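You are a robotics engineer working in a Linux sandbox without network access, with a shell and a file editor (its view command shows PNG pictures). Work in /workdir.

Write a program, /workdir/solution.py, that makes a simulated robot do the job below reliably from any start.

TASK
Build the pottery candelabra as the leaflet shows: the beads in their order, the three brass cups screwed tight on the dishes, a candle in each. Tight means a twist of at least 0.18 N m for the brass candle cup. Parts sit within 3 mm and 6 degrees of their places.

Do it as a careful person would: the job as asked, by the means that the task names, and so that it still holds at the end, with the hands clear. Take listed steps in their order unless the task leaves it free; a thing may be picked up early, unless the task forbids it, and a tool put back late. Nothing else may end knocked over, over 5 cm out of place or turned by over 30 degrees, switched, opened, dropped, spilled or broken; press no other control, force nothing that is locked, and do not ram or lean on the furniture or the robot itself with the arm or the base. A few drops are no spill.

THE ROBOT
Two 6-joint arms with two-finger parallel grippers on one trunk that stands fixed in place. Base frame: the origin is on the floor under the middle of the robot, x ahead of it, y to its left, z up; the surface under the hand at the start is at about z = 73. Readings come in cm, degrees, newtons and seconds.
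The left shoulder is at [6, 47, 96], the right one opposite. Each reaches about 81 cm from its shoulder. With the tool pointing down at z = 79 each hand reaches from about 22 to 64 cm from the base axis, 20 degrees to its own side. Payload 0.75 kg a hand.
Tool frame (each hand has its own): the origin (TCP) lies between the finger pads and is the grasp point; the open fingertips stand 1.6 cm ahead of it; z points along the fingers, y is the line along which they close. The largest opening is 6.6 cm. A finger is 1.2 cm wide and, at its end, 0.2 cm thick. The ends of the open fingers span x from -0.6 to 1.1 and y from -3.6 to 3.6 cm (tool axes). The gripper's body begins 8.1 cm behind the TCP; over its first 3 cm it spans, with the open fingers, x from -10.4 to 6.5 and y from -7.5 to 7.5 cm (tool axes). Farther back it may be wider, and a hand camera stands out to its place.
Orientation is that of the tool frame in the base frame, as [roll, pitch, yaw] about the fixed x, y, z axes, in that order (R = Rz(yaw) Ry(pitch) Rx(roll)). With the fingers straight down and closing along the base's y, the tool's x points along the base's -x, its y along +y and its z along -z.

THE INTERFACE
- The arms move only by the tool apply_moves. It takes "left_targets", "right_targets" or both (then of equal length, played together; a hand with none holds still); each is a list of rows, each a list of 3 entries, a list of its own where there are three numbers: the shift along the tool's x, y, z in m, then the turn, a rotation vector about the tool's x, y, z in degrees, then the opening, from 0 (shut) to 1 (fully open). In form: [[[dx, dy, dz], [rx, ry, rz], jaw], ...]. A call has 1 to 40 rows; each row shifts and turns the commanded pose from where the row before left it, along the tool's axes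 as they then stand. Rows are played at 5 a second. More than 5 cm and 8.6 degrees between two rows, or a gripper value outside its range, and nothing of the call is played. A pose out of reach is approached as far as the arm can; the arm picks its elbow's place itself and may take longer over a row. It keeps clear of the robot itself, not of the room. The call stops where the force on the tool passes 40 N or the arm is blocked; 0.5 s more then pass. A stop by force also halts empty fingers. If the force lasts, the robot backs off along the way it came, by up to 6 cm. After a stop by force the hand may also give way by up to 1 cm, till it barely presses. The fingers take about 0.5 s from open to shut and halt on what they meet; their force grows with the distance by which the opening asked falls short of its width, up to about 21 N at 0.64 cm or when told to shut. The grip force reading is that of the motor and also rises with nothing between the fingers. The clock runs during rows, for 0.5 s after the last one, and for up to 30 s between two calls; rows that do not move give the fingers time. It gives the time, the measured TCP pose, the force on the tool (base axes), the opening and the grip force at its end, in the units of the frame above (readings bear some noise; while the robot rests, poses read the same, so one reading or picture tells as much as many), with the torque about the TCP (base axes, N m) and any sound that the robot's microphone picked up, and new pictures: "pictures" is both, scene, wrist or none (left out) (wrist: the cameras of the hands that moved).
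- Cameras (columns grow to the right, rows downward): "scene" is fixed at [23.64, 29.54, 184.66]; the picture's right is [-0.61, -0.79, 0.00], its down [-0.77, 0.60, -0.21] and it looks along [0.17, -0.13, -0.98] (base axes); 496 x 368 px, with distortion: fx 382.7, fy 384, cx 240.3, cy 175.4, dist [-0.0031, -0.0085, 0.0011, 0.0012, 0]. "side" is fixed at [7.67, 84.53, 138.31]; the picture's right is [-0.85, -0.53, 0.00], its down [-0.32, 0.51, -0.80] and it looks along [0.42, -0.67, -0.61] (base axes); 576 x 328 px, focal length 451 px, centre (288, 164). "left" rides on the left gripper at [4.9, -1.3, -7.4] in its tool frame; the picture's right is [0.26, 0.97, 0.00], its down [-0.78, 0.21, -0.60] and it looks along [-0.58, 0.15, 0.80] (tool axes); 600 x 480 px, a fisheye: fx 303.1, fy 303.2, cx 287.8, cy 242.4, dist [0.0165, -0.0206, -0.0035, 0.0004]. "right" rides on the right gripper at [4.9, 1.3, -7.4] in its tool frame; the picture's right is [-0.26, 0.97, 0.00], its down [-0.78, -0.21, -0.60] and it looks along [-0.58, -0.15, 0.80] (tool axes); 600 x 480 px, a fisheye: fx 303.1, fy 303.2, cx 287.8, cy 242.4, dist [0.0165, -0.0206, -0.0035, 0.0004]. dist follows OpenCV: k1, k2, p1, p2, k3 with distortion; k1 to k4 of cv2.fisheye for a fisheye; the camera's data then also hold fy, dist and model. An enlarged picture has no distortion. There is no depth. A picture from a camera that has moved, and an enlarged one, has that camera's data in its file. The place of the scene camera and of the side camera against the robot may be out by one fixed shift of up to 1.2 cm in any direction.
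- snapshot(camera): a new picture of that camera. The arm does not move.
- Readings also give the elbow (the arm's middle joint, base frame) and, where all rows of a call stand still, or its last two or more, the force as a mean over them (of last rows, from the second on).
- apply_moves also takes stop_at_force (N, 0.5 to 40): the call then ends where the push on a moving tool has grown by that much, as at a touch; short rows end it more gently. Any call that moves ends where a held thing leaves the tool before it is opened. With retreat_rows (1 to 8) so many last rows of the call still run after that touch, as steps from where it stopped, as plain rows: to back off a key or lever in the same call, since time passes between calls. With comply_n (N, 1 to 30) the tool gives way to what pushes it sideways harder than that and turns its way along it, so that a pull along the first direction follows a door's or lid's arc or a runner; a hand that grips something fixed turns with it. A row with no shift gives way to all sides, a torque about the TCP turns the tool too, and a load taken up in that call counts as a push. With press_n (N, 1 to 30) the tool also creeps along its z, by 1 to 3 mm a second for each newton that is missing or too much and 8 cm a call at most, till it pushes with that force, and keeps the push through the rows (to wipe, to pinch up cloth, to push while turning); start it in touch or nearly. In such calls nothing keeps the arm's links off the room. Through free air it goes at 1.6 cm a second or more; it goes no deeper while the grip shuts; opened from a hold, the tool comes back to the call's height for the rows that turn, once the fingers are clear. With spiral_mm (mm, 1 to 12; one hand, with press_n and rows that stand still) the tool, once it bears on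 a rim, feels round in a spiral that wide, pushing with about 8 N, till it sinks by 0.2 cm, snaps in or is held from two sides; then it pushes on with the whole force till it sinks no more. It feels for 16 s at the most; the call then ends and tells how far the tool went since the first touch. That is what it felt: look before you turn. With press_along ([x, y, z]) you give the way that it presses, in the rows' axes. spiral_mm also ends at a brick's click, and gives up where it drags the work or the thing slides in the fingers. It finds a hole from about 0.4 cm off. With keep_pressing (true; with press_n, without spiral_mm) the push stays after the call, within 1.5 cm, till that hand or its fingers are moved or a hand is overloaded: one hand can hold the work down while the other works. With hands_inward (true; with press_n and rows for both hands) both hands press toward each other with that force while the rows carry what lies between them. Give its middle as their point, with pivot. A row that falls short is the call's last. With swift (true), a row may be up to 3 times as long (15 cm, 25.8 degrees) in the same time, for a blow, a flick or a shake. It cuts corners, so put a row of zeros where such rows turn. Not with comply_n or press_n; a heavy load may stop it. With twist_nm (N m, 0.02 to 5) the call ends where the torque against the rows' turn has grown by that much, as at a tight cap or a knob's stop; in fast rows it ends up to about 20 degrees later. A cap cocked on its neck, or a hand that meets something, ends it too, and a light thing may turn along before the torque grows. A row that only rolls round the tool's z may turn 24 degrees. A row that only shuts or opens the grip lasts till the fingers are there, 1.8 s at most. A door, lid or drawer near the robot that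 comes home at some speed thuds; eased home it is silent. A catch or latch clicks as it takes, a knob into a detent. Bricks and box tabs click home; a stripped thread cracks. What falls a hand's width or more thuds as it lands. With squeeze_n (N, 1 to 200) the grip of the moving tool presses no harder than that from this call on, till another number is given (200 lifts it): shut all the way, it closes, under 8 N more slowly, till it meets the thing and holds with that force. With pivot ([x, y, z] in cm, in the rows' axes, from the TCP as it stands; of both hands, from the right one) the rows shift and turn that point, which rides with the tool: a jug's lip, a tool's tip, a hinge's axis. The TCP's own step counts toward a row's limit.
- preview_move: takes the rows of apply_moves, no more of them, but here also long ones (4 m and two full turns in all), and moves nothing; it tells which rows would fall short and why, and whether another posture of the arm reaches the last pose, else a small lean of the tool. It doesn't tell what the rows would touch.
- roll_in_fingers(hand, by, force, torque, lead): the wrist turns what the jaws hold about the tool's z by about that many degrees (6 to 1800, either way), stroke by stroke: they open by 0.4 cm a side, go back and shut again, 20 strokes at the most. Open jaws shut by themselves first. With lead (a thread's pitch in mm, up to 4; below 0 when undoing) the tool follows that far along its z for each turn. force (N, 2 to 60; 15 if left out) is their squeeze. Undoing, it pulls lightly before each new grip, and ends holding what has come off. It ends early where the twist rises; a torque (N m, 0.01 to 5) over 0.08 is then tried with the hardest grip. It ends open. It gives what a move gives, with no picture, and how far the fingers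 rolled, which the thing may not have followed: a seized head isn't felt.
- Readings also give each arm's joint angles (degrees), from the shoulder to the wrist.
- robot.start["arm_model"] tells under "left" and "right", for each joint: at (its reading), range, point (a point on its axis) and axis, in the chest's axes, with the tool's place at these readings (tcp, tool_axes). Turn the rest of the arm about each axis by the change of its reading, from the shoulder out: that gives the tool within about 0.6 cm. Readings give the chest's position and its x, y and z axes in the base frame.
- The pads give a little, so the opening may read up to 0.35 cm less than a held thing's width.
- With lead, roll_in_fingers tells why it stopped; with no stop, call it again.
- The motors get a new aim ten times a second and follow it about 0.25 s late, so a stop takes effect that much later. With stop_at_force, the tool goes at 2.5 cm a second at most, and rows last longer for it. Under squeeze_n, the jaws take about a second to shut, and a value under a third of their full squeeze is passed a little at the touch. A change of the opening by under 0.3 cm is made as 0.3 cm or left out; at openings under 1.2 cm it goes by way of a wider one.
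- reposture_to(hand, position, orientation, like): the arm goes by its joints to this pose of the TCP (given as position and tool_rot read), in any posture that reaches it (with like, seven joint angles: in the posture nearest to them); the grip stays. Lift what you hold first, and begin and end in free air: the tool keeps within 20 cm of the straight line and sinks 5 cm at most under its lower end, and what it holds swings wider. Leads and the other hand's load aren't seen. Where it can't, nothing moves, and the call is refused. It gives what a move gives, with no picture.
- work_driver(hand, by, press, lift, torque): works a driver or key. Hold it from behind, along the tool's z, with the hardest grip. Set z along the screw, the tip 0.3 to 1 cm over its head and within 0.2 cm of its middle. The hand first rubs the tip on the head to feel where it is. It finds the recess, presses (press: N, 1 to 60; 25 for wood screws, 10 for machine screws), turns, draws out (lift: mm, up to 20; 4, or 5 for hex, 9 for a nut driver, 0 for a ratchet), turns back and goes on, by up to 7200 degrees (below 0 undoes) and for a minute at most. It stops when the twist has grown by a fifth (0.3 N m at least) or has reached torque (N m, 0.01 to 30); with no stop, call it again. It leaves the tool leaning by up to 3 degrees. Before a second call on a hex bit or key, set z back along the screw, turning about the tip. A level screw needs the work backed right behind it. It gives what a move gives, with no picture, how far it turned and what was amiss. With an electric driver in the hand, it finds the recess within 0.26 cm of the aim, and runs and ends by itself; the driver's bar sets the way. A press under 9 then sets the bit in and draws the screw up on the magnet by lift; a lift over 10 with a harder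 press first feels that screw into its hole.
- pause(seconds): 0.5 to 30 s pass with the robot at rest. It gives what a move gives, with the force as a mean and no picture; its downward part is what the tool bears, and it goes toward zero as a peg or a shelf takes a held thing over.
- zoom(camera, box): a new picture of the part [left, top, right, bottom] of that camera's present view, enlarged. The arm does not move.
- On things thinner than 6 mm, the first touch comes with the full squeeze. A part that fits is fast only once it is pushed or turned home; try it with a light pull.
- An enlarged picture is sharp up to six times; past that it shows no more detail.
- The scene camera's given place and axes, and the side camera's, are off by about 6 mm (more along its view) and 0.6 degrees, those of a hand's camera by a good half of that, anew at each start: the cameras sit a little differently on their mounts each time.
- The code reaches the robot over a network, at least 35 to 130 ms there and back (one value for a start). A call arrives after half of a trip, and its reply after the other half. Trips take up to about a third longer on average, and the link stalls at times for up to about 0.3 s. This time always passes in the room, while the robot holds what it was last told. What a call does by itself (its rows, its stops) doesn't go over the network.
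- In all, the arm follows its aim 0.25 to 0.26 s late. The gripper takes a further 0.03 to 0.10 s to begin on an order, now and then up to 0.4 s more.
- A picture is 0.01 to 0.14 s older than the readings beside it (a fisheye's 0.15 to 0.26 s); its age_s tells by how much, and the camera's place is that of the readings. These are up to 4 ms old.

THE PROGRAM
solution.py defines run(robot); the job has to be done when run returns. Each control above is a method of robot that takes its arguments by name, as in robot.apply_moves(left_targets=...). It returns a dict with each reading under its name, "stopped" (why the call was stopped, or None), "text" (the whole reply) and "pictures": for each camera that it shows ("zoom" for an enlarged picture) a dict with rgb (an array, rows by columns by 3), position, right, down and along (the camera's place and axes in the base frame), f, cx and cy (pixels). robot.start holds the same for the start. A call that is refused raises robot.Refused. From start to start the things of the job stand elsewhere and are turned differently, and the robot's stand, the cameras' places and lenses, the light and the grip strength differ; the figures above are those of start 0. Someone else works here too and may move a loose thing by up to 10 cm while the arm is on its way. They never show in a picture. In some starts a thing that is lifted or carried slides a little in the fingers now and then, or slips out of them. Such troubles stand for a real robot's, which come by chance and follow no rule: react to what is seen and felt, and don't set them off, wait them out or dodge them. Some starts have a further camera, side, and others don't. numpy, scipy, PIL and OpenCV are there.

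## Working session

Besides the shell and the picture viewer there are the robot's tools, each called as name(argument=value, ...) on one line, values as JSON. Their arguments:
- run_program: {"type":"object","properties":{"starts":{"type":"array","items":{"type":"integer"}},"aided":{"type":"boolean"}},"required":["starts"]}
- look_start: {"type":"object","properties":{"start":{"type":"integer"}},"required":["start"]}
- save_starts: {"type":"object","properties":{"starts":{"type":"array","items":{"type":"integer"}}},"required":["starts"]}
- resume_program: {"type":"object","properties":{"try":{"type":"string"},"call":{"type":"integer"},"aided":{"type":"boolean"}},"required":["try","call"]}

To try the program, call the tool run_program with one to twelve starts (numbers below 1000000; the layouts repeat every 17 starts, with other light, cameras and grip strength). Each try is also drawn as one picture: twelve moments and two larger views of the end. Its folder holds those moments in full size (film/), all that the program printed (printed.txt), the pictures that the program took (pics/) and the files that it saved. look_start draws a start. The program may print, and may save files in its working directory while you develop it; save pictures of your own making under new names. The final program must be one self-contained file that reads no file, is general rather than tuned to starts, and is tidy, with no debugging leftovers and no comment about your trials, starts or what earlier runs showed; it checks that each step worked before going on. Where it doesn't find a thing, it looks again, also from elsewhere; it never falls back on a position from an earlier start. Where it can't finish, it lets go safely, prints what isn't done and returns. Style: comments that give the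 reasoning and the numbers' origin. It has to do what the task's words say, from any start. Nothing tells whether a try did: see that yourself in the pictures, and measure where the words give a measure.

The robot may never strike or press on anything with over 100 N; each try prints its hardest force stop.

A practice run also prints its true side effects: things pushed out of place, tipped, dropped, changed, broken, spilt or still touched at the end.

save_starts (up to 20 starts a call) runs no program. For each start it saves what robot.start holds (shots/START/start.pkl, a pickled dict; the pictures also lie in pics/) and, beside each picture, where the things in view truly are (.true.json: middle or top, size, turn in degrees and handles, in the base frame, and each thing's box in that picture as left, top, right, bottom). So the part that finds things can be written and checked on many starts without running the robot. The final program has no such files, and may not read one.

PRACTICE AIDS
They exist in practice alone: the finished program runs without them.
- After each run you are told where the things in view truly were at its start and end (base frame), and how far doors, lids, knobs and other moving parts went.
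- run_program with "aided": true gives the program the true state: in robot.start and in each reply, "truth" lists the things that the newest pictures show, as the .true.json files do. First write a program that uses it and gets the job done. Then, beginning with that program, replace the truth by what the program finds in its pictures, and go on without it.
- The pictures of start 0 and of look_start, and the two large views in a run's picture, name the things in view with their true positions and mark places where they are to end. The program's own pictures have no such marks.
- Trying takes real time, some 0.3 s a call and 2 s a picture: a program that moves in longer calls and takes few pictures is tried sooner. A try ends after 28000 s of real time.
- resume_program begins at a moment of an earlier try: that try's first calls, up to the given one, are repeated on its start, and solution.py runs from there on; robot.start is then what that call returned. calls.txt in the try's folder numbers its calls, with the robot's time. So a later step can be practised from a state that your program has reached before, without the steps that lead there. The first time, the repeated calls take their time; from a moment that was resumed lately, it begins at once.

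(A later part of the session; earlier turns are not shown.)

```bash
cd /workdir && cat src/p4_base.py src/p5_survey.py src/p6_room.py
```

```text
# ------------------------------------------------------------------ the base, and arm calibration

class Base:
    """The candelabra as built so far, and a Kalman filter on its pose and both arms' zeros.

    The arms are a few degrees off their readings, mostly through wrong joint zeros.  Each
    sighting of the base from another posture tells more of these.
    """
    ZERO_SPREAD = [1.5, 1.0, 1.0, 4.0, 1.5, 3.0]
    PLAY = np.array([0.07, 0.07, 0.1, 0.2, 0.2, 0.2])     # gear play, which no reading shows

    def __init__(self, arms, p, R):
        self.arms, self.p, self.R = arms, p, R
        self.stacks = [[], [], []]                        # the kinds on each rod, from below
        self.ends_known = False                           # from overhead they look alike
        self.covariance = np.diag(np.r_[self.ZERO_SPREAD * 2, np.zeros(6)] ** 2)
        self.loosen([2.0, 2.0, 0.5, 3.0, 3.0, 3.0])

    def loosen(self, spread):
        """Allow for the base having moved by about so much."""
        self.covariance[12:, 12:] += np.diag(np.square(spread))

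    def seat(self, index, kind, level=None):
        """Height over the plate of the middle of a part that sits at this level of a stack."""
        below = self.stacks[index][:level]
        return sum(RISE[k] for k in below) + SHAPES[kind].half

    def mouth(self, index, kind):
        """Height over the plate at which a part's foot has to enter: a rod's tip or a cup's rim."""
        if kind == 'candle':
            return self.seat(index, 'cup', -1) + SHAPES['cup'].half
        return ROD_LENGTH[index]

    def rods(self):
        return self.p + np.outer(ROD_X, self.R[:, 0])

    @property
    def yaw(self):
        return np.degrees(np.arctan2(self.R[1, 0], self.R[0, 0]))

    def model(self):
        return BARE_BASE + [(SHAPES[kind], np.array([ROD_X[i], 0, self.seat(i, kind, level)]))
                            for i, stack in enumerate(self.stacks)
                            for level, kind in enumerate(stack)]

    def match(self, view, R, spread):
        """The best fit in a view, for a pose that is expected with this covariance."""
        weight, model, expected = np.linalg.inv(spread), self.model(), (self.p, R)
        doubt = np.sqrt(np.linalg.eigvalsh(spread[:3, :3])[-1])
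        fit = Fit(view, model, expected, weight, (8, 5, 3, 2, 1.5, 1.5))
        if doubt < 0.25 and fit.score > 0.6:
            return fit
        # Too unsure for a fit from one start: search the picture at several tilts.
        variances, ways = np.linalg.eigh(spread[3:, 3:])
        tilts = [0 * UP] + [sign * np.sqrt(v) * way for v, way in zip(variances, ways.T)
                            for sign in (1, -1) if v > 1.5 ** 2]
        radius = 20 + 3 * doubt * view.focal[0] / norm(self.p - view.eye)
        starts = [(p, turn(tilt) @ R) for tilt in tilts
                  for p in search(view, model, self.p, turn(tilt) @ R, radius, 1, 0.5)]
        rough = best(Fit(view, model, start, weight, (14, 10, 8, 6, 4, 3, 2), expected, 0.5)
                     for start in starts)
        return best([fit, Fit(view, model, (rough.p, rough.R), weight, (4, 3, 2, 1.5, 1.5), expected)])

    def sight(self, arm, view):
        """Fit the base in a hand's view and learn from it.

        Returns the base's pose as this arm sees it right now, play included.
        """
        slot = 6 * self.arms.index(arm)
        J = arm.jacobian(arm.q, self.p)
        C = np.zeros((6, 18))
        C[:, slot:slot + 6], C[:, 12:] = -J, np.eye(6)
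        S = C @ self.covariance @ C.T + (J * self.PLAY ** 2) @ J.T + np.diag([0.03] * 3 + [0.1] * 3) ** 2
        weight, fit = np.linalg.inv(S), self.match(view, self.R, S)
        if not self.ends_known:
            other = self.match(view, self.R @ about(2, 180), S)
            debug('ends %.2f %.2f' % (fit.score, other.score))  #DEV
            if other.score > fit.score:
                fit, self.R = other, self.R @ about(2, 180)
        surprise = np.r_[fit.p - self.p, turn_vector(fit.R @ self.R.T)]
        debug('sight', arm.side, 'score %.2f len %.0f doubt %.2f' % (fit.score, fit.length, np.sqrt(np.linalg.eigvalsh(S[:3, :3])[-1])), surprise)  #DEV
        show('base', view, fit)  #DEV
        self.fit = fit  #DEV
        if fit.score < 0.5 or fit.length < 15:
            raise Trouble('the base is not where it was expected')
        self.ends_known = True
        gain = self.covariance @ C.T @ weight
        change = gain @ surprise
        self.covariance -= gain @ (S - np.linalg.inv(weight + fit.info)) @ gain.T
        self.covariance[:12, :12] += np.eye(12) * 0.02 ** 2   # keeps the filter from setting hard
        seen_from, was = arm.pose, (fit.p, fit.R)
        for i, each in enumerate(self.arms):
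            each.zero = each.zero + change[6 * i:6 * i + 6]
        self.p, self.R = self.p + change[12:15], turn(change[15:]) @ self.R
        shift = arm.pose[1] @ seen_from[1].T
        return arm.pose[0] + shift @ (was[0] - seen_from[0]), shift @ was[1]


# ---------------------------------------------------------------- the table, seen from overhead

TABLE, MAT = 73.0, 73.9              # heights of the table and of the mat on it
MAP_CORNER, MAP_SCALE, MAP_SIZE = np.array([92.0, 80.0]), 5, (420, 800)    # 5 cells to the cm
MAP_HEIGHT = 75.0                    # the pictures are laid onto this plane, that of most parts
MIDDLE = np.s_[110:335, 175:575]     # x 25 to 70, y -35 to 45: mostly dark mat or light table

# Colours as log(red/green), log(green/blue) and log(green), less those of the ground (the mean
# of mat and table), which takes out the light and the camera's cast: mean and spread.
COLOURS = {
    'mat': ((0.05, -0.03, -0.3), (0.04, 0.05, 0.25)),
    'table': ((-0.04, 0.03, 0.15), (0.035, 0.035, 0.2)),
    'ball': ((-0.48, -0.68, -0.15), (0.15, 0.18, 0.4)),
    'barrel': ((-0.53, 0.0, 0.1), (0.13, 0.12, 0.35)),
    'diamond': ((0.5, -0.05, -0.4), (0.17, 0.13, 0.35)),
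    'disc': ((-0.08, 0.6, 0.44), (0.08, 0.2, 0.17)),
    'dish': ((-0.23, -0.24, 0.52), (0.05, 0.07, 0.22)),
    'cup': ((0.22, 0.95, -0.65), (0.17, 0.42, 0.5)),
    'candle': ((-0.1, 0.17, 0.36), (0.07, 0.06, 0.25)),
    'cloth': ((0.39, -0.13, -0.5), (0.05, 0.04, 0.2)),
    'other': ((-0.2, -0.3, -0.5), (0.4, 0.4, 0.9)),
}


def tints(rgb):
    level = np.log(rgb + np.float32(6))
    return np.stack([level[..., 0] - level[..., 1], level[..., 1] - level[..., 2], level[..., 1]], -1)


def cell(point):
    """Row and column on the map."""
    return (MAP_CORNER - np.asarray(point)[..., :2]) * MAP_SCALE


def oblong(length, width, yaw=0.0):
    """A filter kernel on the map: a round-ended bar, or a disc where it is as wide as long."""
    half = int(length / 2 * MAP_SCALE) + 1
    x, y = np.mgrid[-half:half + 1, -half:half + 1] / MAP_SCALE
    X = np.dstack([x, y]) @ about(2, yaw)[:2, :2]
    X[..., 0] = np.maximum(np.abs(X[..., 0]) - (length - width) / 2, 0)
    return (norm(X) <= width / 2).astype(np.uint8)


def mean_over(image, kernel, hole=None):
    if hole is not None:
        kernel = kernel - np.pad(hole, (len(kernel) - len(hole)) // 2)
    return cv2.filter2D(image, -1, kernel.astype(np.float32) / kernel.sum())


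class Thing:
    """A loose part: its kind, its pose, and how well it showed."""

    def __init__(self, kind, p, R, score):
        self.kind, self.shape, self.p, self.R, self.score = kind, SHAPES[kind], p, R, score


def overhead_tiles(robot):
    """The scene camera's view as nine enlarged tiles that overlap a little."""
    height, width = robot.start['pictures']['scene']['rgb'].shape[:2]
    tiles = []
    for column, row in np.ndindex(3, 3):
        box = (np.array([column, row] * 2) * 0.32 + [0, 0, 0.36, 0.36]) * ([width, height] * 2)
        picture = robot.zoom(camera='scene', box=[round(side) for side in box])['pictures']['zoom']
        tiles.append(View(picture, np.array(picture['position']),
                          np.array([picture[k] for k in ('right', 'down', 'along')])))
    return tiles


class Survey:
    """A map of the table from views that were taken at one place, sorted by colour.

    `regions` are the maps of the mat, the cloth and the leaflet, where they are known already.
    """

    def __init__(self, tiles, regions=None):
        self.tiles, self.eye = tiles, tiles[0].eye
        cells = np.moveaxis(np.indices(MAP_SIZE), 0, -1)
        plane = np.dstack([MAP_CORNER - cells / MAP_SCALE, np.full(MAP_SIZE, MAP_HEIGHT)])
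        colour, total = np.zeros(MAP_SIZE + (3,), np.float32), np.zeros(MAP_SIZE, np.float32)
        for tile in tiles:
            pixels = tile.project(plane).astype(np.float32)
            inside = np.minimum(pixels, np.array(tile.mask.shape[::-1]) - 1 - pixels).min(-1)
            weight = np.clip(inside, 0, 40) * tile.shows(pixels) * (angle(self.eye - plane, UP) < 60)
            colour += cv2.remap(tile.smooth, pixels, None, cv2.INTER_LINEAR) * weight[..., None]
            total += weight
        colour /= np.maximum(total, 1e-6)[..., None]
        self.colour = colour  #DEV
        tint = tints(colour)
        sample = tint[MIDDLE][colour[MIDDLE][..., 0] > 0][::9]
        grounds = np.percentile(sample, [25, 80], axis=0)
        grounds[:, :2] = np.median(sample[:, :2], axis=0)
        for _ in range(5):
            nearer = norm((sample[:, None] - grounds) * [1, 1, 0.25]).argmin(1)
            grounds = np.array([np.median(sample[nearer == i], axis=0) for i in (0, 1)])
        tint -= grounds.mean(0)
        odds = {name: np.exp(-0.5 * (((tint - mean) / spread) ** 2).sum(-1)) / np.prod(spread)
                for name, (mean, spread) in COLOURS.items()}
        total = sum(odds.values()) + 0.02
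        self.share = {name: (odd / total).astype(np.float32) for name, odd in odds.items()}
        self.ground = self.share['mat'] + self.share['table']
        self.regions = regions or self.find_regions(tint[..., 2] < -0.05)
        self.mat, self.cloth, self.leaflet = self.regions

    def find_regions(self, dark):
        def large(share, width):
            """Where a colour fills patches at least this wide."""
            patch = (mean_over(share, oblong(1.5, 1.5)) > 0.5).astype(np.uint8)
            patch = cv2.morphologyEx(patch, cv2.MORPH_CLOSE, oblong(1.5, 1.5))
            return cv2.morphologyEx(patch, cv2.MORPH_OPEN, oblong(width, width))
        cloth = large(self.share['cloth'] + self.share['diamond'], 5.5)
        far = np.arange(MAP_SIZE[0])[:, None] < cell([68, 0])[0]       # beyond the work
        leaflet = large((1 - self.ground) * far, 9)
        leaflet &= mean_over(self.share['dish'], oblong(12, 12)) > 0.15
        # The mat is the dark patch in the middle; parts on it may have bitten off corners.
        dark = (cv2.blur(self.share['mat'] * dark, (3, 3)) > 0.5).astype(np.uint8)
        _, patches = cv2.connectedComponents(cv2.morphologyEx(dark, cv2.MORPH_OPEN, oblong(2, 2)))
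        middle = patches[MIDDLE]
        cells = np.argwhere(patches == np.bincount(middle[middle > 0], minlength=2).argmax())
        mat = np.zeros(MAP_SIZE, np.uint8)
        if len(cells):
            corners = cv2.boxPoints(cv2.minAreaRect(cells[:, ::-1].astype(np.float32)))
            cv2.fillPoly(mat, [np.round(corners).astype(np.int32)], 1)
        return mat, cloth, leaflet

    def place(self, row_column, height):
        """The point at this height that shows at a cell of the map."""
        seen = np.r_[MAP_CORNER - np.array(row_column) / MAP_SCALE, MAP_HEIGHT]
        return self.eye + (seen - self.eye) * (height - self.eye[2]) / (MAP_HEIGHT - self.eye[2])

    def shown_at(self, points):
        """The cells of the map at which points show."""
        rays = points - self.eye
        return cell(self.eye + rays * (MAP_HEIGHT - self.eye[2]) / rays[..., 2:])

    def floor(self, row_column):
        row, column = np.clip(np.round(row_column).astype(int), 0, np.array(MAP_SIZE) - 1)
        return MAT if self.mat[row, column] else TABLE

    def find_base(self):
        """The plate's pose, but for which end is which, or None."""
        pale = cv2.resize(self.share['dish'] * (1 - self.leaflet), None, fx=0.5, fy=0.5,
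                          interpolation=cv2.INTER_AREA)
        found = []
        for yaw in range(0, 180, 3):
            inner, outer = oblong(14.2, 4.4, yaw), oblong(16.2, 6.4, yaw)   # at half scale
            match = mean_over(pale, inner) - mean_over(pale, outer, inner)
            found.append((match.max(), yaw, np.unravel_index(match.argmax(), match.shape)))
        score, yaw, where = max(found)
        where, along = 2 * np.array(where) + 0.5, about(2, yaw)[:, 0]
        debug('base in map %.2f' % score, yaw)  #DEV
        if score < 0.35:
            return None
        floors = [self.floor(where + MAP_SCALE * x * along[:2]) for x in (-12, 0, 12)]
        height = (np.mean(floors) + floors[1]) / 2 + PLATE_THICKNESS
        return self.place(where, height), about(2, yaw)

    def patch(self, model, p, R):
        """The cells of the map that a model covers."""
        covered = np.zeros(MAP_SIZE, np.uint8)
        for shape, offset in model:
            cells = self.shown_at((shape.cloud + offset) @ R.T + p)[:, ::-1]
            cv2.fillPoly(covered, [cv2.convexHull(np.round(8 * cells).astype(np.int32))], 1, shift=3)
        return covered

    def hints(self, free):
        """Patches of a part's colour and size with bare ground round them: (kind, cells)."""
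        for kind, shape in SHAPES.items():
            share = self.share[kind] + (kind == 'diamond') * self.share['cloth']
            core, reach = 1.7 * shape.radius, 2 * max(shape.radius, shape.half) + 0.6
            ring = oblong(reach + 2, reach + 2), oblong(reach, reach)
            match = ((mean_over(share * free, oblong(core, core)) - mean_over(share, *ring))
                     * np.clip(2 * mean_over(self.ground, *ring), 0, 1))
            cells = np.argwhere((share + self.share['other']) * free > 0.3)
            while match.max() > 0.2:
                where = np.unravel_index(match.argmax(), MAP_SIZE)
                cv2.circle(match, (int(where[1]), int(where[0])), int(0.6 * reach * MAP_SCALE), 0, -1)
                for _ in range(3):
                    blob = cells[norm(cells - where) < 0.5 * reach * MAP_SCALE]
                    where = blob.mean(0) if len(blob) else where
                if len(blob) > 20:
                    yield kind, blob

    def try_as(self, kind, blob, lying):
        """The thing that a patch shows if it is of this kind, scored by outline and colour."""
        shape, where = SHAPES[kind], blob.mean(0)
        p = self.place(where, self.floor(where) + (shape.radius if lying else shape.half))
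        tile = min(self.tiles, key=lambda t: np.abs(t.project(p) / t.mask.shape[::-1] - 0.5).max())
        if lying:
            along = np.r_[np.linalg.eigh(np.cov(blob.T))[1][:, 1], 0]
            starts = [(p, frame(along @ about(2, yaw))) for yaw in (-35, 0, 35, 145, 180, 215)]
        else:
            starts = [(q, np.eye(3)) for q in search(tile, alone(shape), p, np.eye(3), 14)]
        fit = best(Fit(tile, alone(shape), start, belief([0.7, 0.7, 0.2], [4, 4, 15]),
                       (5, 3, 2, 1.5, 1.5)) for start in starts)
        patch = self.patch(alone(shape), fit.p, fit.R)
        inside, border = patch > 0, cv2.dilate(patch, oblong(1.4, 1.4)) > patch
        if not inside.any():
            return Thing(kind, p, np.eye(3), 0), inside
        contrast = self.ground[border].mean() - self.ground[inside].mean()
        score = 0.35 * fit.score + 0.4 * contrast + 0.25 * self.share[kind][inside].mean()
        return Thing(kind, fit.p, fit.R if lying else np.eye(3), score), inside

    def count_as_ground(self, model, p, R):
        """Make the pale plate part of the ground, so that a coloured part shows on it."""
        plate = cv2.dilate(self.patch(model, p, R), oblong(1.4, 1.4))
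        for name in ('dish', 'candle', 'other'):
            self.ground += self.share[name] * plate
            self.share[name] *= 1 - plate

    def find_things(self, model, p, R):
        """All that may be loose parts, beside the candelabra that stands at this pose."""
        taken = cv2.dilate(self.patch(model, p, R), oblong(1.4, 1.4)) | self.leaflet | self.cloth
        taken[int(cell([16, 0])[0]):] = 1                  # the robot's own place
        # Glare and shade make the yellowish parts look alike, so each is tried as all of them.
        alike, guesses = ('disc', 'dish', 'cup', 'candle'), []
        for hint, blob in self.hints(1 - taken):
            for kind in alike if hint in alike else (hint,):
                guesses += [self.try_as(kind, blob, lying)
                            for lying in range(1 + (kind in ('barrel', 'cup', 'candle')))]
        things = []
        for thing, inside in sorted(guesses, key=lambda guess: -guess[0].score):
            if thing.score > 0.4 and taken[inside].mean() < 0.35:
                things.append(thing)
                taken |= inside
        return things


# ------------------------------------------------------------------------------ keeping clear

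# Balls (x, y, z, radius) that fill a finger, with y counted from half the opening, and the rest
# of the hand: its rail, the camera in use, the second camera on the far side, and the wrist.
FINGER_BALLS = np.array([(x, y, z, r) for *xs, y, z, r in (
    (0.05, 0.55, 0.15, 1.4, 0.27), (-0.2, 0.65, 0.38, 0.6, 0.38), (-0.45, 0.75, 0.66, -0.5, 0.55),
    (-0.7, 0.8, 1.0, -1.7, 0.75), (-0.9, 0.9, 1.3, -3.0, 1.0), (-1.6, 1.6, 1.65, -4.6, 1.3),
    (-1.7, 1.7, 1.85, -6.2, 1.4)) for x in xs])
HAND_BALLS = np.array([(x, y, -8.7, 1.8) for x in (-1.6, 1.6) for y in (-6.2, -3.1, 0, 3.1, 6.2)]
                      + [(5.2, y, -8.6, 1.8) for y in (-1.3, 1.3)]
                      + [(-5.5, 0, -10.8, 2.2), (-9.8, 0, -11.7, 3.4)]
                      + [(0, 0, z, 3.4) for z in (-13, -16.5, -20)])
NO_WAY = 1000.0                      # the cost of what can't be done


def outside(sideways, upward):
    """Signed distance from a body, given those from its side and from its end."""
    return (np.hypot(np.maximum(sideways, 0), np.maximum(upward, 0))
            + np.minimum(np.maximum(sideways, upward), 0))


def off_plate(points):
    """Level distance from the plate's outline, for points in the base's frame."""
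    return outside(np.abs(points[..., 0]) - 12.3, np.abs(points[..., 1]) - PLATE_HALF_WIDTH + 2) - 2


class Room:
    """Everything that stands on the table, for working out how close a hand comes to it."""

    def __init__(self, survey, things, base):
        self.things, self.base = things, base
        self.shift = np.zeros(3)     # where the arms find things, less where the survey saw them

        def distances(region):
            away, within = (cv2.distanceTransform(part.astype(np.uint8), cv2.DIST_L2, 5)
                            for part in (region == 0, region > 0))
            return np.clip(away - within, -500, 500) / MAP_SCALE
        self.regions = survey.regions
        self.maps = np.dstack([distances(region) for region in self.regions])

    def slide(self, offset):
        """Move all that the survey saw, once a hand has seen how far off it is."""
        self.shift = self.shift + offset * [1, 1, 0]
        for thing in self.things:
            thing.p = thing.p + offset * [1, 1, 0]

    def level_gaps(self, points):
        """Level distances from the mat, the cloth and the leaflet; below 0 inside."""
        cells = np.clip(np.round(cell(points - self.shift)).astype(int), 0, np.array(MAP_SIZE) - 1)
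        return np.moveaxis(self.maps[cells[..., 0], cells[..., 1]], -1, 0)

    def floor(self, points):
        return np.where(self.level_gaps(points)[0] < 0, MAT, TABLE)

    def gaps(self, points, radii, without=()):
        """The gaps between balls and each obstacle, along a new last axis."""
        mat, cloth, leaflet = self.level_gaps(points)
        height, base = points[..., 2] - TABLE, self.base
        gaps = [np.minimum(height, outside(mat, height - (MAT - TABLE))),
                outside(cloth, height - np.clip(4 - cloth, 4, 10)) + 1,   # a soft heap, 10 cm high
                leaflet + 0.2 * np.maximum(height - 2, 0)]                # it leans back
        bodies = [(t.p, t.R[:, 2], t.shape) for t in self.things if t not in without]
        if base not in without:
            local = (points - base.p) @ base.R
            gaps.append(outside(off_plate(local), local[..., 2]))
            bodies += [(base.p + base.R @ offset, base.R[:, 2], shape)
                       for shape, offset in base.model()[1:]]
        low, high = points.reshape(-1, 3).min(0) - 12, points.reshape(-1, 3).max(0) + 12
        for centre, axis, shape in bodies:
            if (low < centre).all() and (centre < high).all():
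                relative = points - centre
                along = relative @ axis
                beside = np.sqrt(np.maximum((relative ** 2).sum(-1) - along ** 2, 0))
                gaps.append(outside(beside - shape.radius, np.abs(along) - shape.half))
        return np.stack(gaps, -1) - np.asarray(radii)[..., None]

    def arm_gaps(self, arm, q, opening, without=(), held=None):
        """The least gap between the arm and each obstacle, for each set of joint angles."""
        _, joints, p, R = arm.links(q)
        finger = FINGER_BALLS + [0, opening / 2, 0, 0]
        balls = [finger, finger * [1, -1, 1, 1], HAND_BALLS]
        if held:
            reach = max(held.shape.half - 0.6 * held.shape.radius, 0)
            balls.append([np.r_[held.p + k * reach * held.R[:, 2], 1.15 * held.shape.radius]
                          for k in (-1, 0, 1)])
        balls = np.vstack(balls)
        forearm = [joints[..., 4, :] * (1 - k) + joints[..., 2, :] * k for k in (0.15, 0.3, 0.5)]
        points = np.concatenate([p[..., None, :] + balls[:, :3] @ np.swapaxes(R, -1, -2),
                                 np.stack(forearm, -2)], -2)
        gaps = self.gaps(points, np.r_[balls[:, 3], [3.3] * 3], without)
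        gaps[..., :2 * len(finger), 0] += 0.6              # the fingertips may brush the floor
        return gaps.min(-2)

    def cost(self, arm, p, R, opening, stations, without=()):
        """How awkward it is to work at each of these poses.

        The hand also has to pass `stations`: (cm back along the tool, cm up) from the pose.
        """
        back, up = np.array(stations, float).T[..., None]
        points = p[..., None, :] - back * R[..., None, :, 2] + up * UP
        axes = np.broadcast_to(R[..., None, :, :], points.shape + (3,))
        spare = arm.spare(points, axes).min(-1)
        able = (spare > 0) & (R[..., 2, 2] < -0.2)
        cost = np.full(spare.shape, NO_WAY)
        if able.any():
            q = arm.inverse(points[able], axes[able])
            gaps = self.arm_gaps(arm, q, opening, without).min(1)
            cost[able] = (np.square(np.maximum(1.5 - gaps, 0)).sum(-1)
                          + 40 * np.maximum(0.2 - gaps, 0).sum(-1)
                          + 0.7 * np.square(np.maximum(2 - spare[able], 0))
                          + np.square(q[:, 0, 3] / 90) + np.square(q[:, 0, 5] / 150)
                          + NO_WAY * (gaps.min(-1) < -0.3))
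        return cost

    def route(self, arm, p, R):
        """A joint path to a pose: up, across at the lowest height that is clear, and down."""
        def raised(point, axes, height):
            point = np.r_[point[:2], max(height, point[2])]
            while norm(point - HAND * axes[:, 2] - arm.shoulder) > LONGEST + 0.5:
                point = point + 0.3 * unit((arm.shoulder - point) * [1, 1, 0])
            return point, axes
        for height in np.arange(min(arm.pose[0][2], p[2]), 108, 2):
            first, last = raised(*arm.pose, height), raised(p, R, height)
            over = np.linspace(arm.inverse(*first), arm.inverse(*last), 40)
            opening = max(arm.opening, arm.jaw * FULL_OPENING)
            if self.arm_gaps(arm, over, opening, held=arm.held).min() > 2.2:
                break
        return np.vstack([arm.line(arm.pose, first), over, arm.line(last, (p, R))])
```

```bash
cd /workdir && cat src/p7_plan.py
```

```text
# ------------------------------------------------------------------------------------- planning

# Where a part is gripped: the tool's x and z at which its middle sits, and how far up its own
# axis the grip is moved.  Flat parts sit near the fingertips, which then stay off the floor; a
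# cup sits on the tool's axis, round which it is turned; a candle's foot stays free for the cup.
GRIPS = {'diamond': (0.3, 0.9, 0), 'ball': (0.3, 0.9, 0), 'barrel': (0.3, 0.9, 0),
         'disc': (0.3, 1.2, 0), 'dish': (0.3, 1.1, 0.25), 'cup': (0.05, 1.1, 0),
         'candle': (0.3, 1.1, 1.8)}
BEADS = ('diamond', 'ball', 'barrel', 'disc')          # these may go on either way up
LEANS = np.r_[0:50:5, 50:66:2, 70, 75:180:15]    # angles between the fingers and a part's axis
# The tilts at which a part can be let go on the table, each with its cost: a squat part rocks
# upright from 20 degrees (a cup tips at 40), a long one may also be laid on its side, and a dish
# that is stood on its rim falls onto its foot.
SET_DOWN = ({kind: ((0, 0), (20, 6)) for kind in SHAPES}
            | {'cup': ((0, 0), (20, 6), (90, 20)), 'dish': ((0, 0), (20, 6), (70, 20))}
            | {kind: ((0, 0), (90, 20)) for kind in ('barrel', 'candle')})
LOOK = (5, 3)                        # a hand looks at its work from so far back and so far up
HOVER = 3.0                          # a part is first held this high over its rod
UPRIGHT_REACH = 53.5                 # from a shoulder, fingers down; 56.7 with nothing to spare


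def gripped(kind, lean):
    """A part as it sits in the fingers, with its pose in the tool's frame."""
    x, z, up = GRIPS[kind]
    R = leaning(0, lean).T
    return Thing(kind, np.array([x, 0, z]) - up * R[:, 2], R, 1.0)


def open_for(kind, room):
    """The fingers' opening that leaves this much room on each side of a part."""
    return min(2 * (SHAPES[kind].radius + room), FULL_OPENING)


def resting_height(shape, axis):
    """Height of a part's middle over the floor that it touches."""
    return -(shape.cloud @ frame(axis)[2]).min()


class Plan:
    """A pose at which an arm has a part in its fingers, and how awkward that is."""

    def __init__(self, cost, arm, held, p, R, thing=None):
        self.cost, self.arm, self.held, self.p, self.R, self.thing = cost, arm, held, p, R, thing
        self.tightness = cost        # the share of the cost that comes from this pose alone

    @property
    def possible(self):
        return self.cost < NO_WAY / 2


def cheapest(plans):
    return min(plans, key=lambda plan: plan.cost, default=Plan(NO_WAY, None, None, None, None))


class Planner:
    """Chooses hands, grips and places."""

    def __init__(self, arms):
        self.arms, self.room = arms, None
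        self.failures = []           # places at which a grip has come to nothing
        self.variety = 0.0           # grows with trouble, so that a new try is made another way
        self.random = np.random.default_rng(0)

    def distances(self, points):
        """Level distances from each arm's shoulder, along a new first axis."""
        return np.array([norm((points - arm.shoulder)[..., :2]) for arm in self.arms])

    def pose(self, arm, held, point, axis, opening, stations, without=(), extra=None):
        """The best of all tool poses that have a held part at this point, along this axis."""
        # One of them points straight away from the shoulder, for the longest reach.
        x, y, _ = (point - arm.shoulder) * [1, 1, 0] @ frame(axis)
        R = (frame(axis) @ about(2, np.degrees(np.arctan2(y, x)) + np.arange(0, 360, 10))
             @ swing(DOWN @ held.R[:, 2], UP) @ DOWN)
        p = point - R @ held.p
        cost = self.room.cost(arm, p, R, opening, stations, without)
        cost += self.variety * self.random.random(len(cost)) + (extra(p, R) if extra else 0)
        return Plan(cost.min(), arm, held, p[cost.argmin()], R[cost.argmin()])

    def mount(self, arm, held, index):
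        """How to put a held part into its place on a rod."""
        base, lean = self.room.base, angle(held.R[:, 2], -UP)
        seat = base.seat(index, held.kind)
        rise = base.mouth(index, held.kind) + HOVER + held.shape.half - seat
        plan = self.pose(arm, held, base.p + base.R @ [ROD_X[index], 0, seat], base.R[:, 2],
                         open_for(held.kind, 0.6), [(0, 0), (0, rise), LOOK])
        if held.kind == 'cup':       # it has to run true when the last joint turns
            plan.cost += NO_WAY * (lean > 4 or norm(held.p[:2]) > 0.35)
        else:                        # from a leaning hand, the camera sees under the part
            plan.cost += (max(30 - lean, 0) / 20) ** 2
        return plan

    def mounters(self, kind, index):
        """The arms that could mount a part of this kind with a good grip."""
        held = gripped(kind, 0 if kind == 'cup' else 35)
        return [arm for arm in self.arms if self.mount(arm, held, index).possible]

    def onward(self, arm, kind, index):
        """For each lean of the grip, the cost of all that follows it.

        Where a part can't be mounted at once it is set down and taken anew: upright, for which
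        the camera under the hand allows a lean of 55, or else lying and turned another way.
        """
        costs = np.full(len(LEANS), NO_WAY)
        for tilt, cost in SET_DOWN[kind]:
            costs = np.minimum(costs, np.where(np.abs(LEANS - tilt) <= 55, 15 + cost, NO_WAY))
        if index is None:
            return costs
        costs += 10 * (arm not in self.mounters(kind, index))
        return np.minimum(costs, [self.mount(arm, gripped(kind, lean), index).cost for lean in LEANS])

    def grasp(self, things, index, current=None):
        """The best grip on one of these things of one kind, given the rod that it is for.

        With `current`, a plan whose hand is already there, small changes are preferred.
        """
        plans = []
        for arm in self.arms if things else ():
            kind, onward = things[0].kind, self.onward(arm, things[0].kind, index)
            stay = current and arm is current.arm
            extra = (lambda p, R: norm((R - current.R).reshape(-1, 9))) if stay else None
            for thing in things:
                axes = [thing.R[:, 2]] + [-thing.R[:, 2]] * (kind in BEADS)
                more = (30 * max(0.6 - thing.score, 0) + 4 * (current is not None and not stay)
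                        + arm.parked + 8 * sum(norm(thing.p - p) < 3 for p in self.failures))
                # The farthest go first, while the stacks that the arm passes over are low.
                more -= 0.8 * max(self.distances(thing.p).min() - 62, 0)
                for axis in axes:
                    for lean, later in zip(LEANS, onward):
                        if later < NO_WAY / 2 and abs(angle(axis, UP) - lean) < 75:
                            plan = self.pose(arm, gripped(kind, lean), thing.p, axis,
                                             open_for(kind, 1.0), [(0, 0), (2.5, 0), LOOK, (0, 4)],
                                             [thing], extra)
                            plan.cost, plan.thing = plan.cost + later + more, thing
                            plans.append(plan)
        return cheapest(plans)

    def blocker(self, things, index):
        """The part that should be moved aside before one of these things is gripped, if any."""
        room, plan = self.room, self.grasp(things, index)
        if plan.possible and plan.tightness < 10:
            return None
        everything, costs = room.things, {None: min(plan.cost, NO_WAY / 2) - 8}
        for other in everything:
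            if other not in things and any(norm(other.p - thing.p) < 16 for thing in things):
                room.things = [thing for thing in everything if thing is not other]
                costs[other] = self.grasp(things, index).cost
        room.things = everything
        return min(costs, key=costs.get)

    def set_down(self, arm, index=None, shift=None):
        """Where to put the held part, to take it anew for a rod or to let the base pass."""
        room, held = self.room, arm.held
        spots = np.mgrid[24:66:3, -45:46:3, 0:1].reshape(3, -1).T.astype(float)
        spots[:, 2] = room.floor(spots)
        free = room.gaps(spots + 2 * UP, 0)[:, 1:].min(1)
        if shift is not None:
            free = np.minimum(free, self.swept(spots, shift[None])[0])
        next_arms = self.arms if index is None else self.mounters(held.kind, index) or self.arms
        away = np.array([norm((spots - each.shoulder)[:, :2]) for each in next_arms])
        size = max(held.shape.radius, held.shape.half)
        cost = (np.maximum(np.abs(away.min(0) - 42) - 8, 0) + 0.4 * np.maximum(9 - free, 0) ** 2
                + 0.05 * norm(spots - arm.pose[0]) + 2 * (away.min(0) > 52)
                + NO_WAY * (free < size + 2) + NO_WAY * (np.abs(room.level_gaps(spots)[0]) < size + 1.5)
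                + NO_WAY * (norm((spots - arm.shoulder)[:, :2]) > 72))
        plans = []
        for k in np.argsort(cost)[:100]:
            for tilt, more in SET_DOWN[held.kind]:
                for yaw in range(0, 360, 30) if tilt > 45 else (0,):
                    if cheapest(plans).cost > cost[k] + more + 2:
                        axis = (about(2, arm.bearing(spots[k]) + yaw) @ about(1, tilt))[:, 2]
                        point = spots[k] + resting_height(held.shape, axis) * UP
                        plan = self.pose(arm, held, point, axis, open_for(held.kind, 0.8),
                                         [(0, 0), (0, 4), LOOK])
                        if tilt == 90 and plan.possible:   # it must then lie right for a new grip
                            plan.cost += min(self.pose(each, gripped(held.kind, 60), point, axis, 5,
                                                       [(0, 0), LOOK]).cost for each in next_arms)
                        plan.cost += cost[k] + more
                        plans = [cheapest(plans + [plan])]
        return cheapest(plans)

    def swept(self, points, shifts):
        """For each shift of the base, how near its plate comes to each point on the way."""
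        base = self.room.base
        places = base.p + shifts[:, None, None] * np.linspace(0, 1, 12)[:, None]
        return off_plate((points[:, None] - places) @ about(2, base.yaw)).min(-1)

    def drag(self):
        """How to pull the base to where the cups can be screwed on from straight above.

        Returns the shift, the things in its way, and the grip on the middle rod.
        """
        room, base = self.room, self.room.base
        shifts = np.mgrid[-28:1, -24:25, 0:1].reshape(3, -1).T.astype(float)
        shifts = shifts[shifts[:, 0] <= -0.03 * np.abs(shifts[:, 1])]    # never up onto the mat
        rim = np.mgrid[-15:16:2, -5.4:5.5:5.4, 0:1].reshape(3, -1).T @ about(2, base.yaw).T
        rim = base.p + shifts[:, None] + rim
        on_mat = (room.floor(rim) == MAT).mean(1)
        points = np.array([thing.p for thing in room.things]).reshape(-1, 3)
        gaps = self.swept(points, shifts) - [thing.shape.radius for thing in room.things]
        rods = base.rods() + shifts[:, None]
        nearer, farther = np.sort(self.distances(rods), 0)
        # Half on the mat it would rock on the mat's edge.  The robot's stand begins at x = 18.
        cost = (0.2 * norm(shifts) + 3 * (on_mat % 1 > 0) + 40 * on_mat * (1 - on_mat)
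                + 5 * (gaps < 1.5).sum(1) + 0.5 * (gaps < 4).sum(1)
                + 0.5 * np.maximum(nearer.max(1) - UPRIGHT_REACH + 2, 0)
                + 0.5 * np.maximum(farther - 64, 0).sum(1)
                + NO_WAY * (nearer.max(1) > UPRIGHT_REACH) + NO_WAY * (rim[..., 0].min(1) < 18.5))
        # To reach a far part the arm lies low over the last 32 cm, where no rod should stand.
        for point, distances in zip(points, self.distances(points).T):
            if distances.min() > 64:
                back = unit((self.arms[distances.argmin()].shoulder - point) * [1, 1, 0])
                lane = point + np.clip((rods - point) @ back, 0, 32)[..., None] * back
                cost += np.maximum(11 - norm((rods - lane)[..., :2]).min(1), 0)
        for k in np.argsort(cost)[:40]:
            in_way = [thing for thing, gap in zip(room.things, gaps[k]) if gap < 1.5]
            plan = cheapest(self.pinch(arm, lean, shifts[k], in_way)
                            for arm in self.arms for lean in (30, 38, 46))
            if cost[k] < NO_WAY / 2 and plan.cost < 25:
                return shifts[k], in_way, plan
        raise Trouble('there is no way to bring the base within reach')

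    def pinch(self, arm, lean, shift, gone):
        """A grip on the middle rod, low down so that the base doesn't tip when it is pulled."""
        room, held = self.room, gripped('ball', lean)

        def on_the_way(p, R):
            return sum(room.cost(arm, p + share * shift, R, 3.0, [(0, 0), LOOK], gone + [room.base])
                       for share in (0.33, 0.67, 1)) / 2
        return self.pose(arm, held, room.base.p + 2.2 * room.base.R[:, 2], room.base.R[:, 2], 3.0,
                         [(0, 0), LOOK], gone, on_the_way)

    def overview(self, arm, lean, roll):
        """A pose near this lean and roll from which the hand's camera sees the whole base."""
        middle = self.room.base.p + 3 * UP
        more, distance = np.mgrid[0:40:2, 25:38:3].reshape(2, -1)
        R = leaning(arm.bearing(middle), lean + more) @ about(2, roll)
        # The base then shows just clear of the fingers, 13 degrees inward from the tool's z.
        ahead = np.array([4.9, 0, -7.4]) + np.outer(distance, about(1, -13)[:, 2])
        p = middle - (R @ ahead[..., None])[..., 0]
        cost = self.room.cost(arm, p, R, FULL_OPENING, [(0, 0), (-2, 0)]) + 0.3 * more + 0.5 * distance
        return Plan(cost.min(), arm, None, p[cost.argmin()], R[cost.argmin()])

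    def viewpoint(self, point, turn_away):
        """A pose from which a hand's camera sees a point from 16 cm, from a side that varies."""
        ahead = Thing('ball', np.array([0.3, 0, 8.0]), leaning(0, 30).T, 1.0)

        def side(arm):
            wanted = about(2, arm.bearing(point) + (0, 50, -50, 20)[turn_away % 4])[:, 0]
            return lambda p, R: 3 * arm.parked - 10 * R[:, :, 2] @ wanted
        return cheapest(self.pose(arm, ahead, point, UP, FULL_OPENING, [(0, 0)], extra=side(arm))
                        for arm in self.arms)
```

```bash
cd /workdir && sed -n 1,270p src/p8_job.py
```

```text
# -------------------------------------------------------------------------------------- the job

# The leaflet's steps 2 to 7: what goes on the first outer rod, the middle one and the other.
LEAFLET = (('diamond', 'ball', 'diamond'), ('ball', 'disc', 'ball'), ('disc', 'barrel', 'disc'),
           ('dish',) * 3, ('cup',) * 3, ('candle',) * 3)
# Leans and rolls from which an arm first sights the base; together they move every joint.
CALIBRATION = ((0, 0), (5, 70), (30, 20), (5, -70), (20, -20))
# The tilts of its axis at which a part may come to rest, on the flat or on the mat's edge.
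TILTS = {'diamond': (0, 25, 50, 90), 'ball': (0, 25, 55, 90), 'barrel': (0, 90), 'disc': (0, 22),
         'dish': (0, 22, 180), 'cup': (0, 90, 180), 'candle': (0, 90)}
STROKE = 140                         # the last joint turns a cup from minus to plus this angle
TIGHT = 0.18                         # N m, as the task asks
FIRM = 1.4 * TIGHT                   # what is aimed at, where the grip allows it
WRIST_FRICTION = 0.03                # N m that the last joint reads when it turns in free air


class Job:
    def __init__(self, robot):
        self.robot = robot
        self.arms = [Arm(robot, side) for side in ('left', 'right')]
        self.plan = Planner(self.arms)
        self.base = self.room = None
        self.surveyed = None         # the base's place in the survey, until a hand has seen it
        self.drags = 0
        self.unsure = True           # whether the table has to be surveyed before going on

    # ---- getting about

    def bring(self, arm, p, R, picture=True):
        arm.parked = False
        if not arm.aim_known:
            arm.jump(arm.q)
        arm.glide(self.room.route(arm, p, R), picture=picture)

    def bring_to_look(self, plan):
        self.bring(plan.arm, plan.p - LOOK[0] * plan.R[:, 2] + LOOK[1] * UP, plan.R)

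    def withdraw(self, arm, picture=False):
        """Draw the open fingers off a part, first along themselves."""
        p, R = arm.pose
        near, far = (p - 2.5 * R[:, 2], R), (p - LOOK[0] * R[:, 2] + LOOK[1] * UP, R)
        arm.glide(np.vstack([arm.line(arm.pose, near), arm.line(near, far)]), 1.5, picture=picture)

    def park(self, arm):
        """Fold an arm back over the robot's stand, clear of the work and of the scene camera."""
        if not arm.parked:
            p = np.array([11.0, -20.0 * arm.sign, 103.0])
            R = leaning(arm.bearing(p), 0)
            if self.room:
                self.bring(arm, p, R, picture=False)
            arm.jump(arm.inverse(p, R))
            arm.parked = True

    def use(self, arm):
        """Make ready to work with this arm.  Tells whether it had to look at the base first."""
        self.park(self.arms[1 - self.arms.index(arm)])
        views = CALIBRATION[:self.surveyed is not None] if arm.calibrated else CALIBRATION
        for lean, roll in views:
            plan = self.plan.overview(arm, lean, roll)
            if plan.possible:
                arm.jaw = 1.0
                self.bring(arm, plan.p, plan.R)
                picture = arm.picture()
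                if not arm.camera_known:
                    arm.find_camera([picture, self.robot.start['pictures'][arm.side]])
                self.base.sight(arm, arm.view(picture))
        if self.surveyed is not None:
            if not any(self.base.stacks):                  # the survey places a bare plate best
                self.room.slide(self.base.p - self.surveyed - self.room.shift)
            self.surveyed = None
            debug('offset', self.room.shift, 'base', self.base.p, turn_vector(self.base.R))  #DEV
        arm.calibrated = True
        return bool(views)

    # ---- looking

    def survey(self):
        """Find the base and the loose parts from overhead."""
        for arm in self.arms:
            self.park(arm)
        survey = Survey(overhead_tiles(self.robot))
        found = survey.find_base()
        if not found:
            raise Trouble('the base does not show')
        (p, R), base = found, self.base
        shift = self.room.shift if self.room else np.zeros(3)
        if base is None:
            base = self.base = Base(self.arms, p, R)
        else:
            R = R @ about(2, 180 * (R[:, 0] @ base.R[:, 0] < 0))
            if norm((p + shift - base.p)[:2]) > 2 or angle(R[:, 0], base.R[:, 0]) > 6:
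                base.p, base.R = p + shift, R
            base.loosen([1.5, 1.5, 0.5, 3.0, 3.0, 3.0])
        self.room = self.plan.room = Room(survey, survey.find_things(base.model(), p, R), base)
        self.room.slide(shift)
        self.surveyed, self.unsure = p, False
        debug('survey', p, ['%s %.0f %.0f %.2f%s' % (t.kind, *t.p[:2], t.score, 'L' * int(t.R[2, 2] < .5)) for t in self.room.things])  #DEV
        show_survey(survey, self.room)  #DEV

    def loose(self, kind):
        """The loose parts of this kind that a hand may reach: 78 cm from a shoulder at most."""
        return [thing for thing in self.room.things
                if thing.kind == kind and self.plan.distances(thing.p).min() < 78]

    def look_around(self, kind):
        """Look for a part with the hands' cameras, which see behind what hides it from overhead."""
        base, room = self.base, self.room
        for side, bearing in ((0, -60), (1, 60), (0, -15), (1, 15), (0, 20), (1, -20)):
            arm = self.arms[side]
            self.use(arm)
            arm.jaw = 1.0
            self.bring(arm, arm.shoulder + about(2, bearing) @ [34, 0, 5], leaning(bearing, 0))
            survey = Survey([arm.view()], room.regions)
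            survey.count_as_ground(base.model()[:1], base.p, base.R)
            things = survey.find_things(base.model()[1:], base.p, base.R)
            debug('look around', ['%s %.0f %.0f %.2f' % (t.kind, *t.p[:2], t.score) for t in things])  #DEV
            found = [thing for thing in things if thing.kind == kind and thing.score > 0.5
                     and all(norm(thing.p - p) > 3 for p in self.plan.failures)]
            room.things = found + [thing for thing in room.things
                                   if all(norm(thing.p - new.p) > 3 for new in found)]
            if found:
                return

    def locate(self, thing, view):
        """Find a loose part near its surveyed place, in whichever way it rests."""
        base, model, fits = self.base, alone(thing.shape), []
        on_plate = off_plate((thing.p - base.p) @ base.R) < 0
        floor = base.p[2] if on_plate else self.room.floor(thing.p)
        view.cover(base.model()[1:], base.p, base.R)
        for tilt in TILTS[thing.kind]:
            span = 180 if tilt == 90 and thing.kind in BEADS else 360
            for yaw in range(0, span, 30 if tilt == 90 else 60) if tilt % 180 else (0,):
                R = about(2, yaw) @ about(1, tilt)
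                p = np.r_[thing.p[:2], floor + resting_height(thing.shape, R[:, 2])]
                weight = belief([2, 2, 0.5], 12 if tilt else 4)
                for place in search(view, model, p, R, 80):
                    ray = place - view.eye
                    place = view.eye + ray * np.clip((p - view.eye)[2] / ray[2], 0.8, 1.2)
                    fits.append(Fit(view, model, (place, R), weight, (8, 5, 3, 2, 1.5, 1.5), (p, R)))
                    fits[-1].score *= (1 - 0.05 * (tilt > 0)) * min(fits[-1].length / 8, 1)
        fit = best(fits)
        debug('locate', thing.kind, '%.2f' % fit.score, 'len %.0f' % fit.length, fit.p, fit.p - thing.p, 'axis', fit.R[:, 2], np.sort([f.score for f in fits])[::-1][:6])  #DEV
        show('locate', view, fit)  #DEV
        if fit.score < 0.5:
            raise Trouble(f'the {thing.kind} is not where it was seen')
        if norm((fit.p - thing.p)[:2]) < 2.2:              # farther off, it has been moved
            self.room.slide(fit.p - thing.p)
        thing.p, thing.R, thing.score = fit.p, fit.R, 1.0

    def look_in_hand(self, arm):
        """See how the held part sits in the fingers.  Returns the view, with the part masked."""
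        held, (p, R), view = arm.held, arm.pose, arm.view()
        if arm.opening < 2 * held.shape.radius - 0.8:
            arm.held = None
            raise Trouble(f'the {held.kind} has slipped out')
        # The fingers centre it between them, but it may slide on the pads and swing about them.
        model, (p0, R0) = alone(held.shape), (p + R @ (held.p * [1, 0, 1]), R @ held.R)
        weight, reaches = belief([0.4, 0.05, 0.4], [4, 8, 4], R), (10, 8, 5, 3, 2, 1.5, 1.5)
        fit = Fit(view, model, (p0, R0), weight, reaches, step=0.1)
        if fit.score < 0.7:
            tilts = [turn(R @ tilt) @ R0 for tilt in ((0, 0, 0), (0, 14, 0), (0, -14, 0), (0, 30, 0),
                                                      (0, -30, 0), (10, 0, 0), (-10, 0, 0))]
            other = best(Fit(view, model, (place, tilted), weight, reaches[1:], (p0, tilted), 0.1)
                         for tilted in tilts for place in search(view, model, p0, tilted, 40))
            fit = other if other.score > fit.score + 0.04 else fit
        debug('in hand', held.kind, '%.2f' % fit.score, R.T @ (fit.p - p), R.T @ (fit.p - p0), 'turn', turn_vector(swing(held.R[:, 2], R.T @ fit.R[:, 2])), 'gap', arm.opening)  #DEV
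        show('hand', view, fit)  #DEV
        if fit.score < 0.4:
            raise Trouble(f'the {held.kind} does not show in the fingers')
        held.p, held.R = R.T @ (fit.p - p), R.T @ fit.R
        view.cover(model, fit.p, fit.R)
        return view

    def look_at_top(self, arm, index):
        """Fit the top part of a stack.  Returns the fit, its height over its seat, and the axis."""
        base, view = self.base, arm.view()
        kind = base.stacks[index][-1]
        model, seat = alone(SHAPES[kind]), [ROD_X[index], 0, base.seat(index, kind, -1)]
        clear = view.mask.copy()
        view.cover(model, base.p + base.R @ seat, base.R, grow=10)
        p, R = base.sight(arm, view)
        view.mask, p, axis = clear, p + R @ seat, R[:, 2]
        fit = best(Fit(view, model, (p + up * axis, R), belief([0.08, 0.08, 0.5], 3, R),
                       (6, 4, 3, 2, 1.5, 1.5), (p, R), 0.1) for up in (0, 0.45, 1.0))
        debug('top', kind, '%.2f' % fit.score, 'len %.0f' % fit.length, R.T @ (fit.p - p), 'tilt %.1f' % angle(fit.R[:, 2], axis))  #DEV
        show('top', view, fit)  #DEV
        return fit, (fit.p - p) @ axis, axis

    # ---- handling

    def close_on(self, arm, width, name):
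        arm.grip(0)
        debug('gap', arm.opening, arm.reply[arm.side + '_grasp_force'])  #DEV
        if not -0.6 < arm.opening - width < 0.3:           # the pads give by up to 0.35 cm
            arm.grip(width + 1.5)
            raise Trouble(f'the fingers did not get hold of the {name}')

    def fetch(self, things, index):
        """Pick up the handiest of these things, and return the arm that holds it."""
        looked = None
        for _ in range(6):
            plan = self.plan.grasp(things, index, looked)
            if not plan.possible:
                raise Trouble('no hand can get at one' if things else 'there is none to be seen')
            arm, thing = plan.arm, plan.thing
            debug('grasp', arm.side, thing.kind, thing.p, 'cost %.1f' % plan.cost, 'lean %.0f' % angle(plan.held.R[:, 2], -UP), arm.inverse(plan.p, plan.R))  #DEV
            if looked and looked.arm is arm and norm(turn_vector(plan.R @ looked.R.T)) < 25:
                break
            if not self.use(arm):
                arm.jaw = 1.0
                self.bring_to_look(plan)
                self.plan.failures.append(thing.p)
                self.locate(thing, arm.view())
                self.plan.failures.pop()
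                looked, things = plan, [thing]
        self.plan.failures.append(thing.p)
        # A second look from just short of the grip takes out the arm's error at this posture.
        arm.jaw = open_for(thing.kind, 1.0) / FULL_OPENING
        arm.move(plan.p - 2.5 * plan.R[:, 2], plan.R, picture=True)
        view = arm.view()
        fit = Fit(view, alone(thing.shape), (thing.p, thing.R), belief(0.3, 3), step=0.1)
        debug('near %.2f' % fit.score, fit.p - thing.p)  #DEV
        show('near', view, fit)  #DEV
        if fit.score < 0.45:
            raise Trouble(f'the {thing.kind} is no longer where it was')
        thing.p, thing.R = fit.p, fit.R
        arm.move(thing.p - arm.pose[1] @ (plan.held.p + 1.9 * UP), pace=1)
        for short in (1.0, 0.0):
            axis = arm.pose[1][:, 2]
            arm.settle(plan.held.p, thing.p, axis, 0.2)
            arm.steer(plan.held.p, thing.p, axis, arm.miss(plan.held.p, thing.p) @ axis - short,
                      free=short > 0)
        p, R = arm.pose
        debug('at grasp', R.T @ (thing.p - p) - plan.held.p)  #DEV
        self.close_on(arm, 2 * thing.shape.radius, thing.kind)
        self.room.things.remove(thing)
        upside_down = plan.held.R[:, 2] @ R.T @ thing.R[:, 2] < 0
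        arm.held = Thing(thing.kind, R.T @ (thing.p - p),
                         R.T @ thing.R @ about(0, 180 * upside_down), 1.0)
        arm.move(p + 4 * UP, picture=True)
        self.look_in_hand(arm)
        self.plan.failures.pop()
        return arm

    def set_down(self, arm, index=None, shift=None):
        """Put the held part on a free spot."""
        plan, held = self.plan.set_down(arm, index, shift), arm.held
        if not plan.possible:
            raise Trouble(f'there is no place to put the {held.kind} down')
        point, axis = plan.p + plan.R @ held.p, plan.R @ held.R[:, 2]
        debug('set down', arm.side, held.kind, point, axis, 'cost %.1f' % plan.cost)  #DEV
        self.bring(arm, plan.p + 3 * UP, plan.R)
        self.look_in_hand(arm)
        R = swing(plan.R @ held.R[:, 2], axis) @ plan.R
        # The floor's height is known to some 0.3 cm; the soft joints take up the excess.
        arm.move(point - R @ held.p - 0.3 * UP, R, pace=0.6, free=False)
        p, R = arm.pose
        arm.release(open_for(held.kind, 0.8))
        self.room.things.append(Thing(held.kind, p + R @ held.p, R @ held.R, 1.0))
        self.unsure |= 45 < angle(axis, UP) < 85           # it falls over to one side
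        self.withdraw(arm)

    def drag(self, plan, shift):
        """Pull the base along the table by its middle rod: it is too heavy to lift."""
        arm, base = plan.arm, self.base
        arm.jaw = 3.0 / FULL_OPENING
        self.bring_to_look(plan)
        p, _ = base.sight(arm, arm.view())
        goal = plan.p + p - base.p
        arm.move(goal - 2.5 * plan.R[:, 2], plan.R)
```

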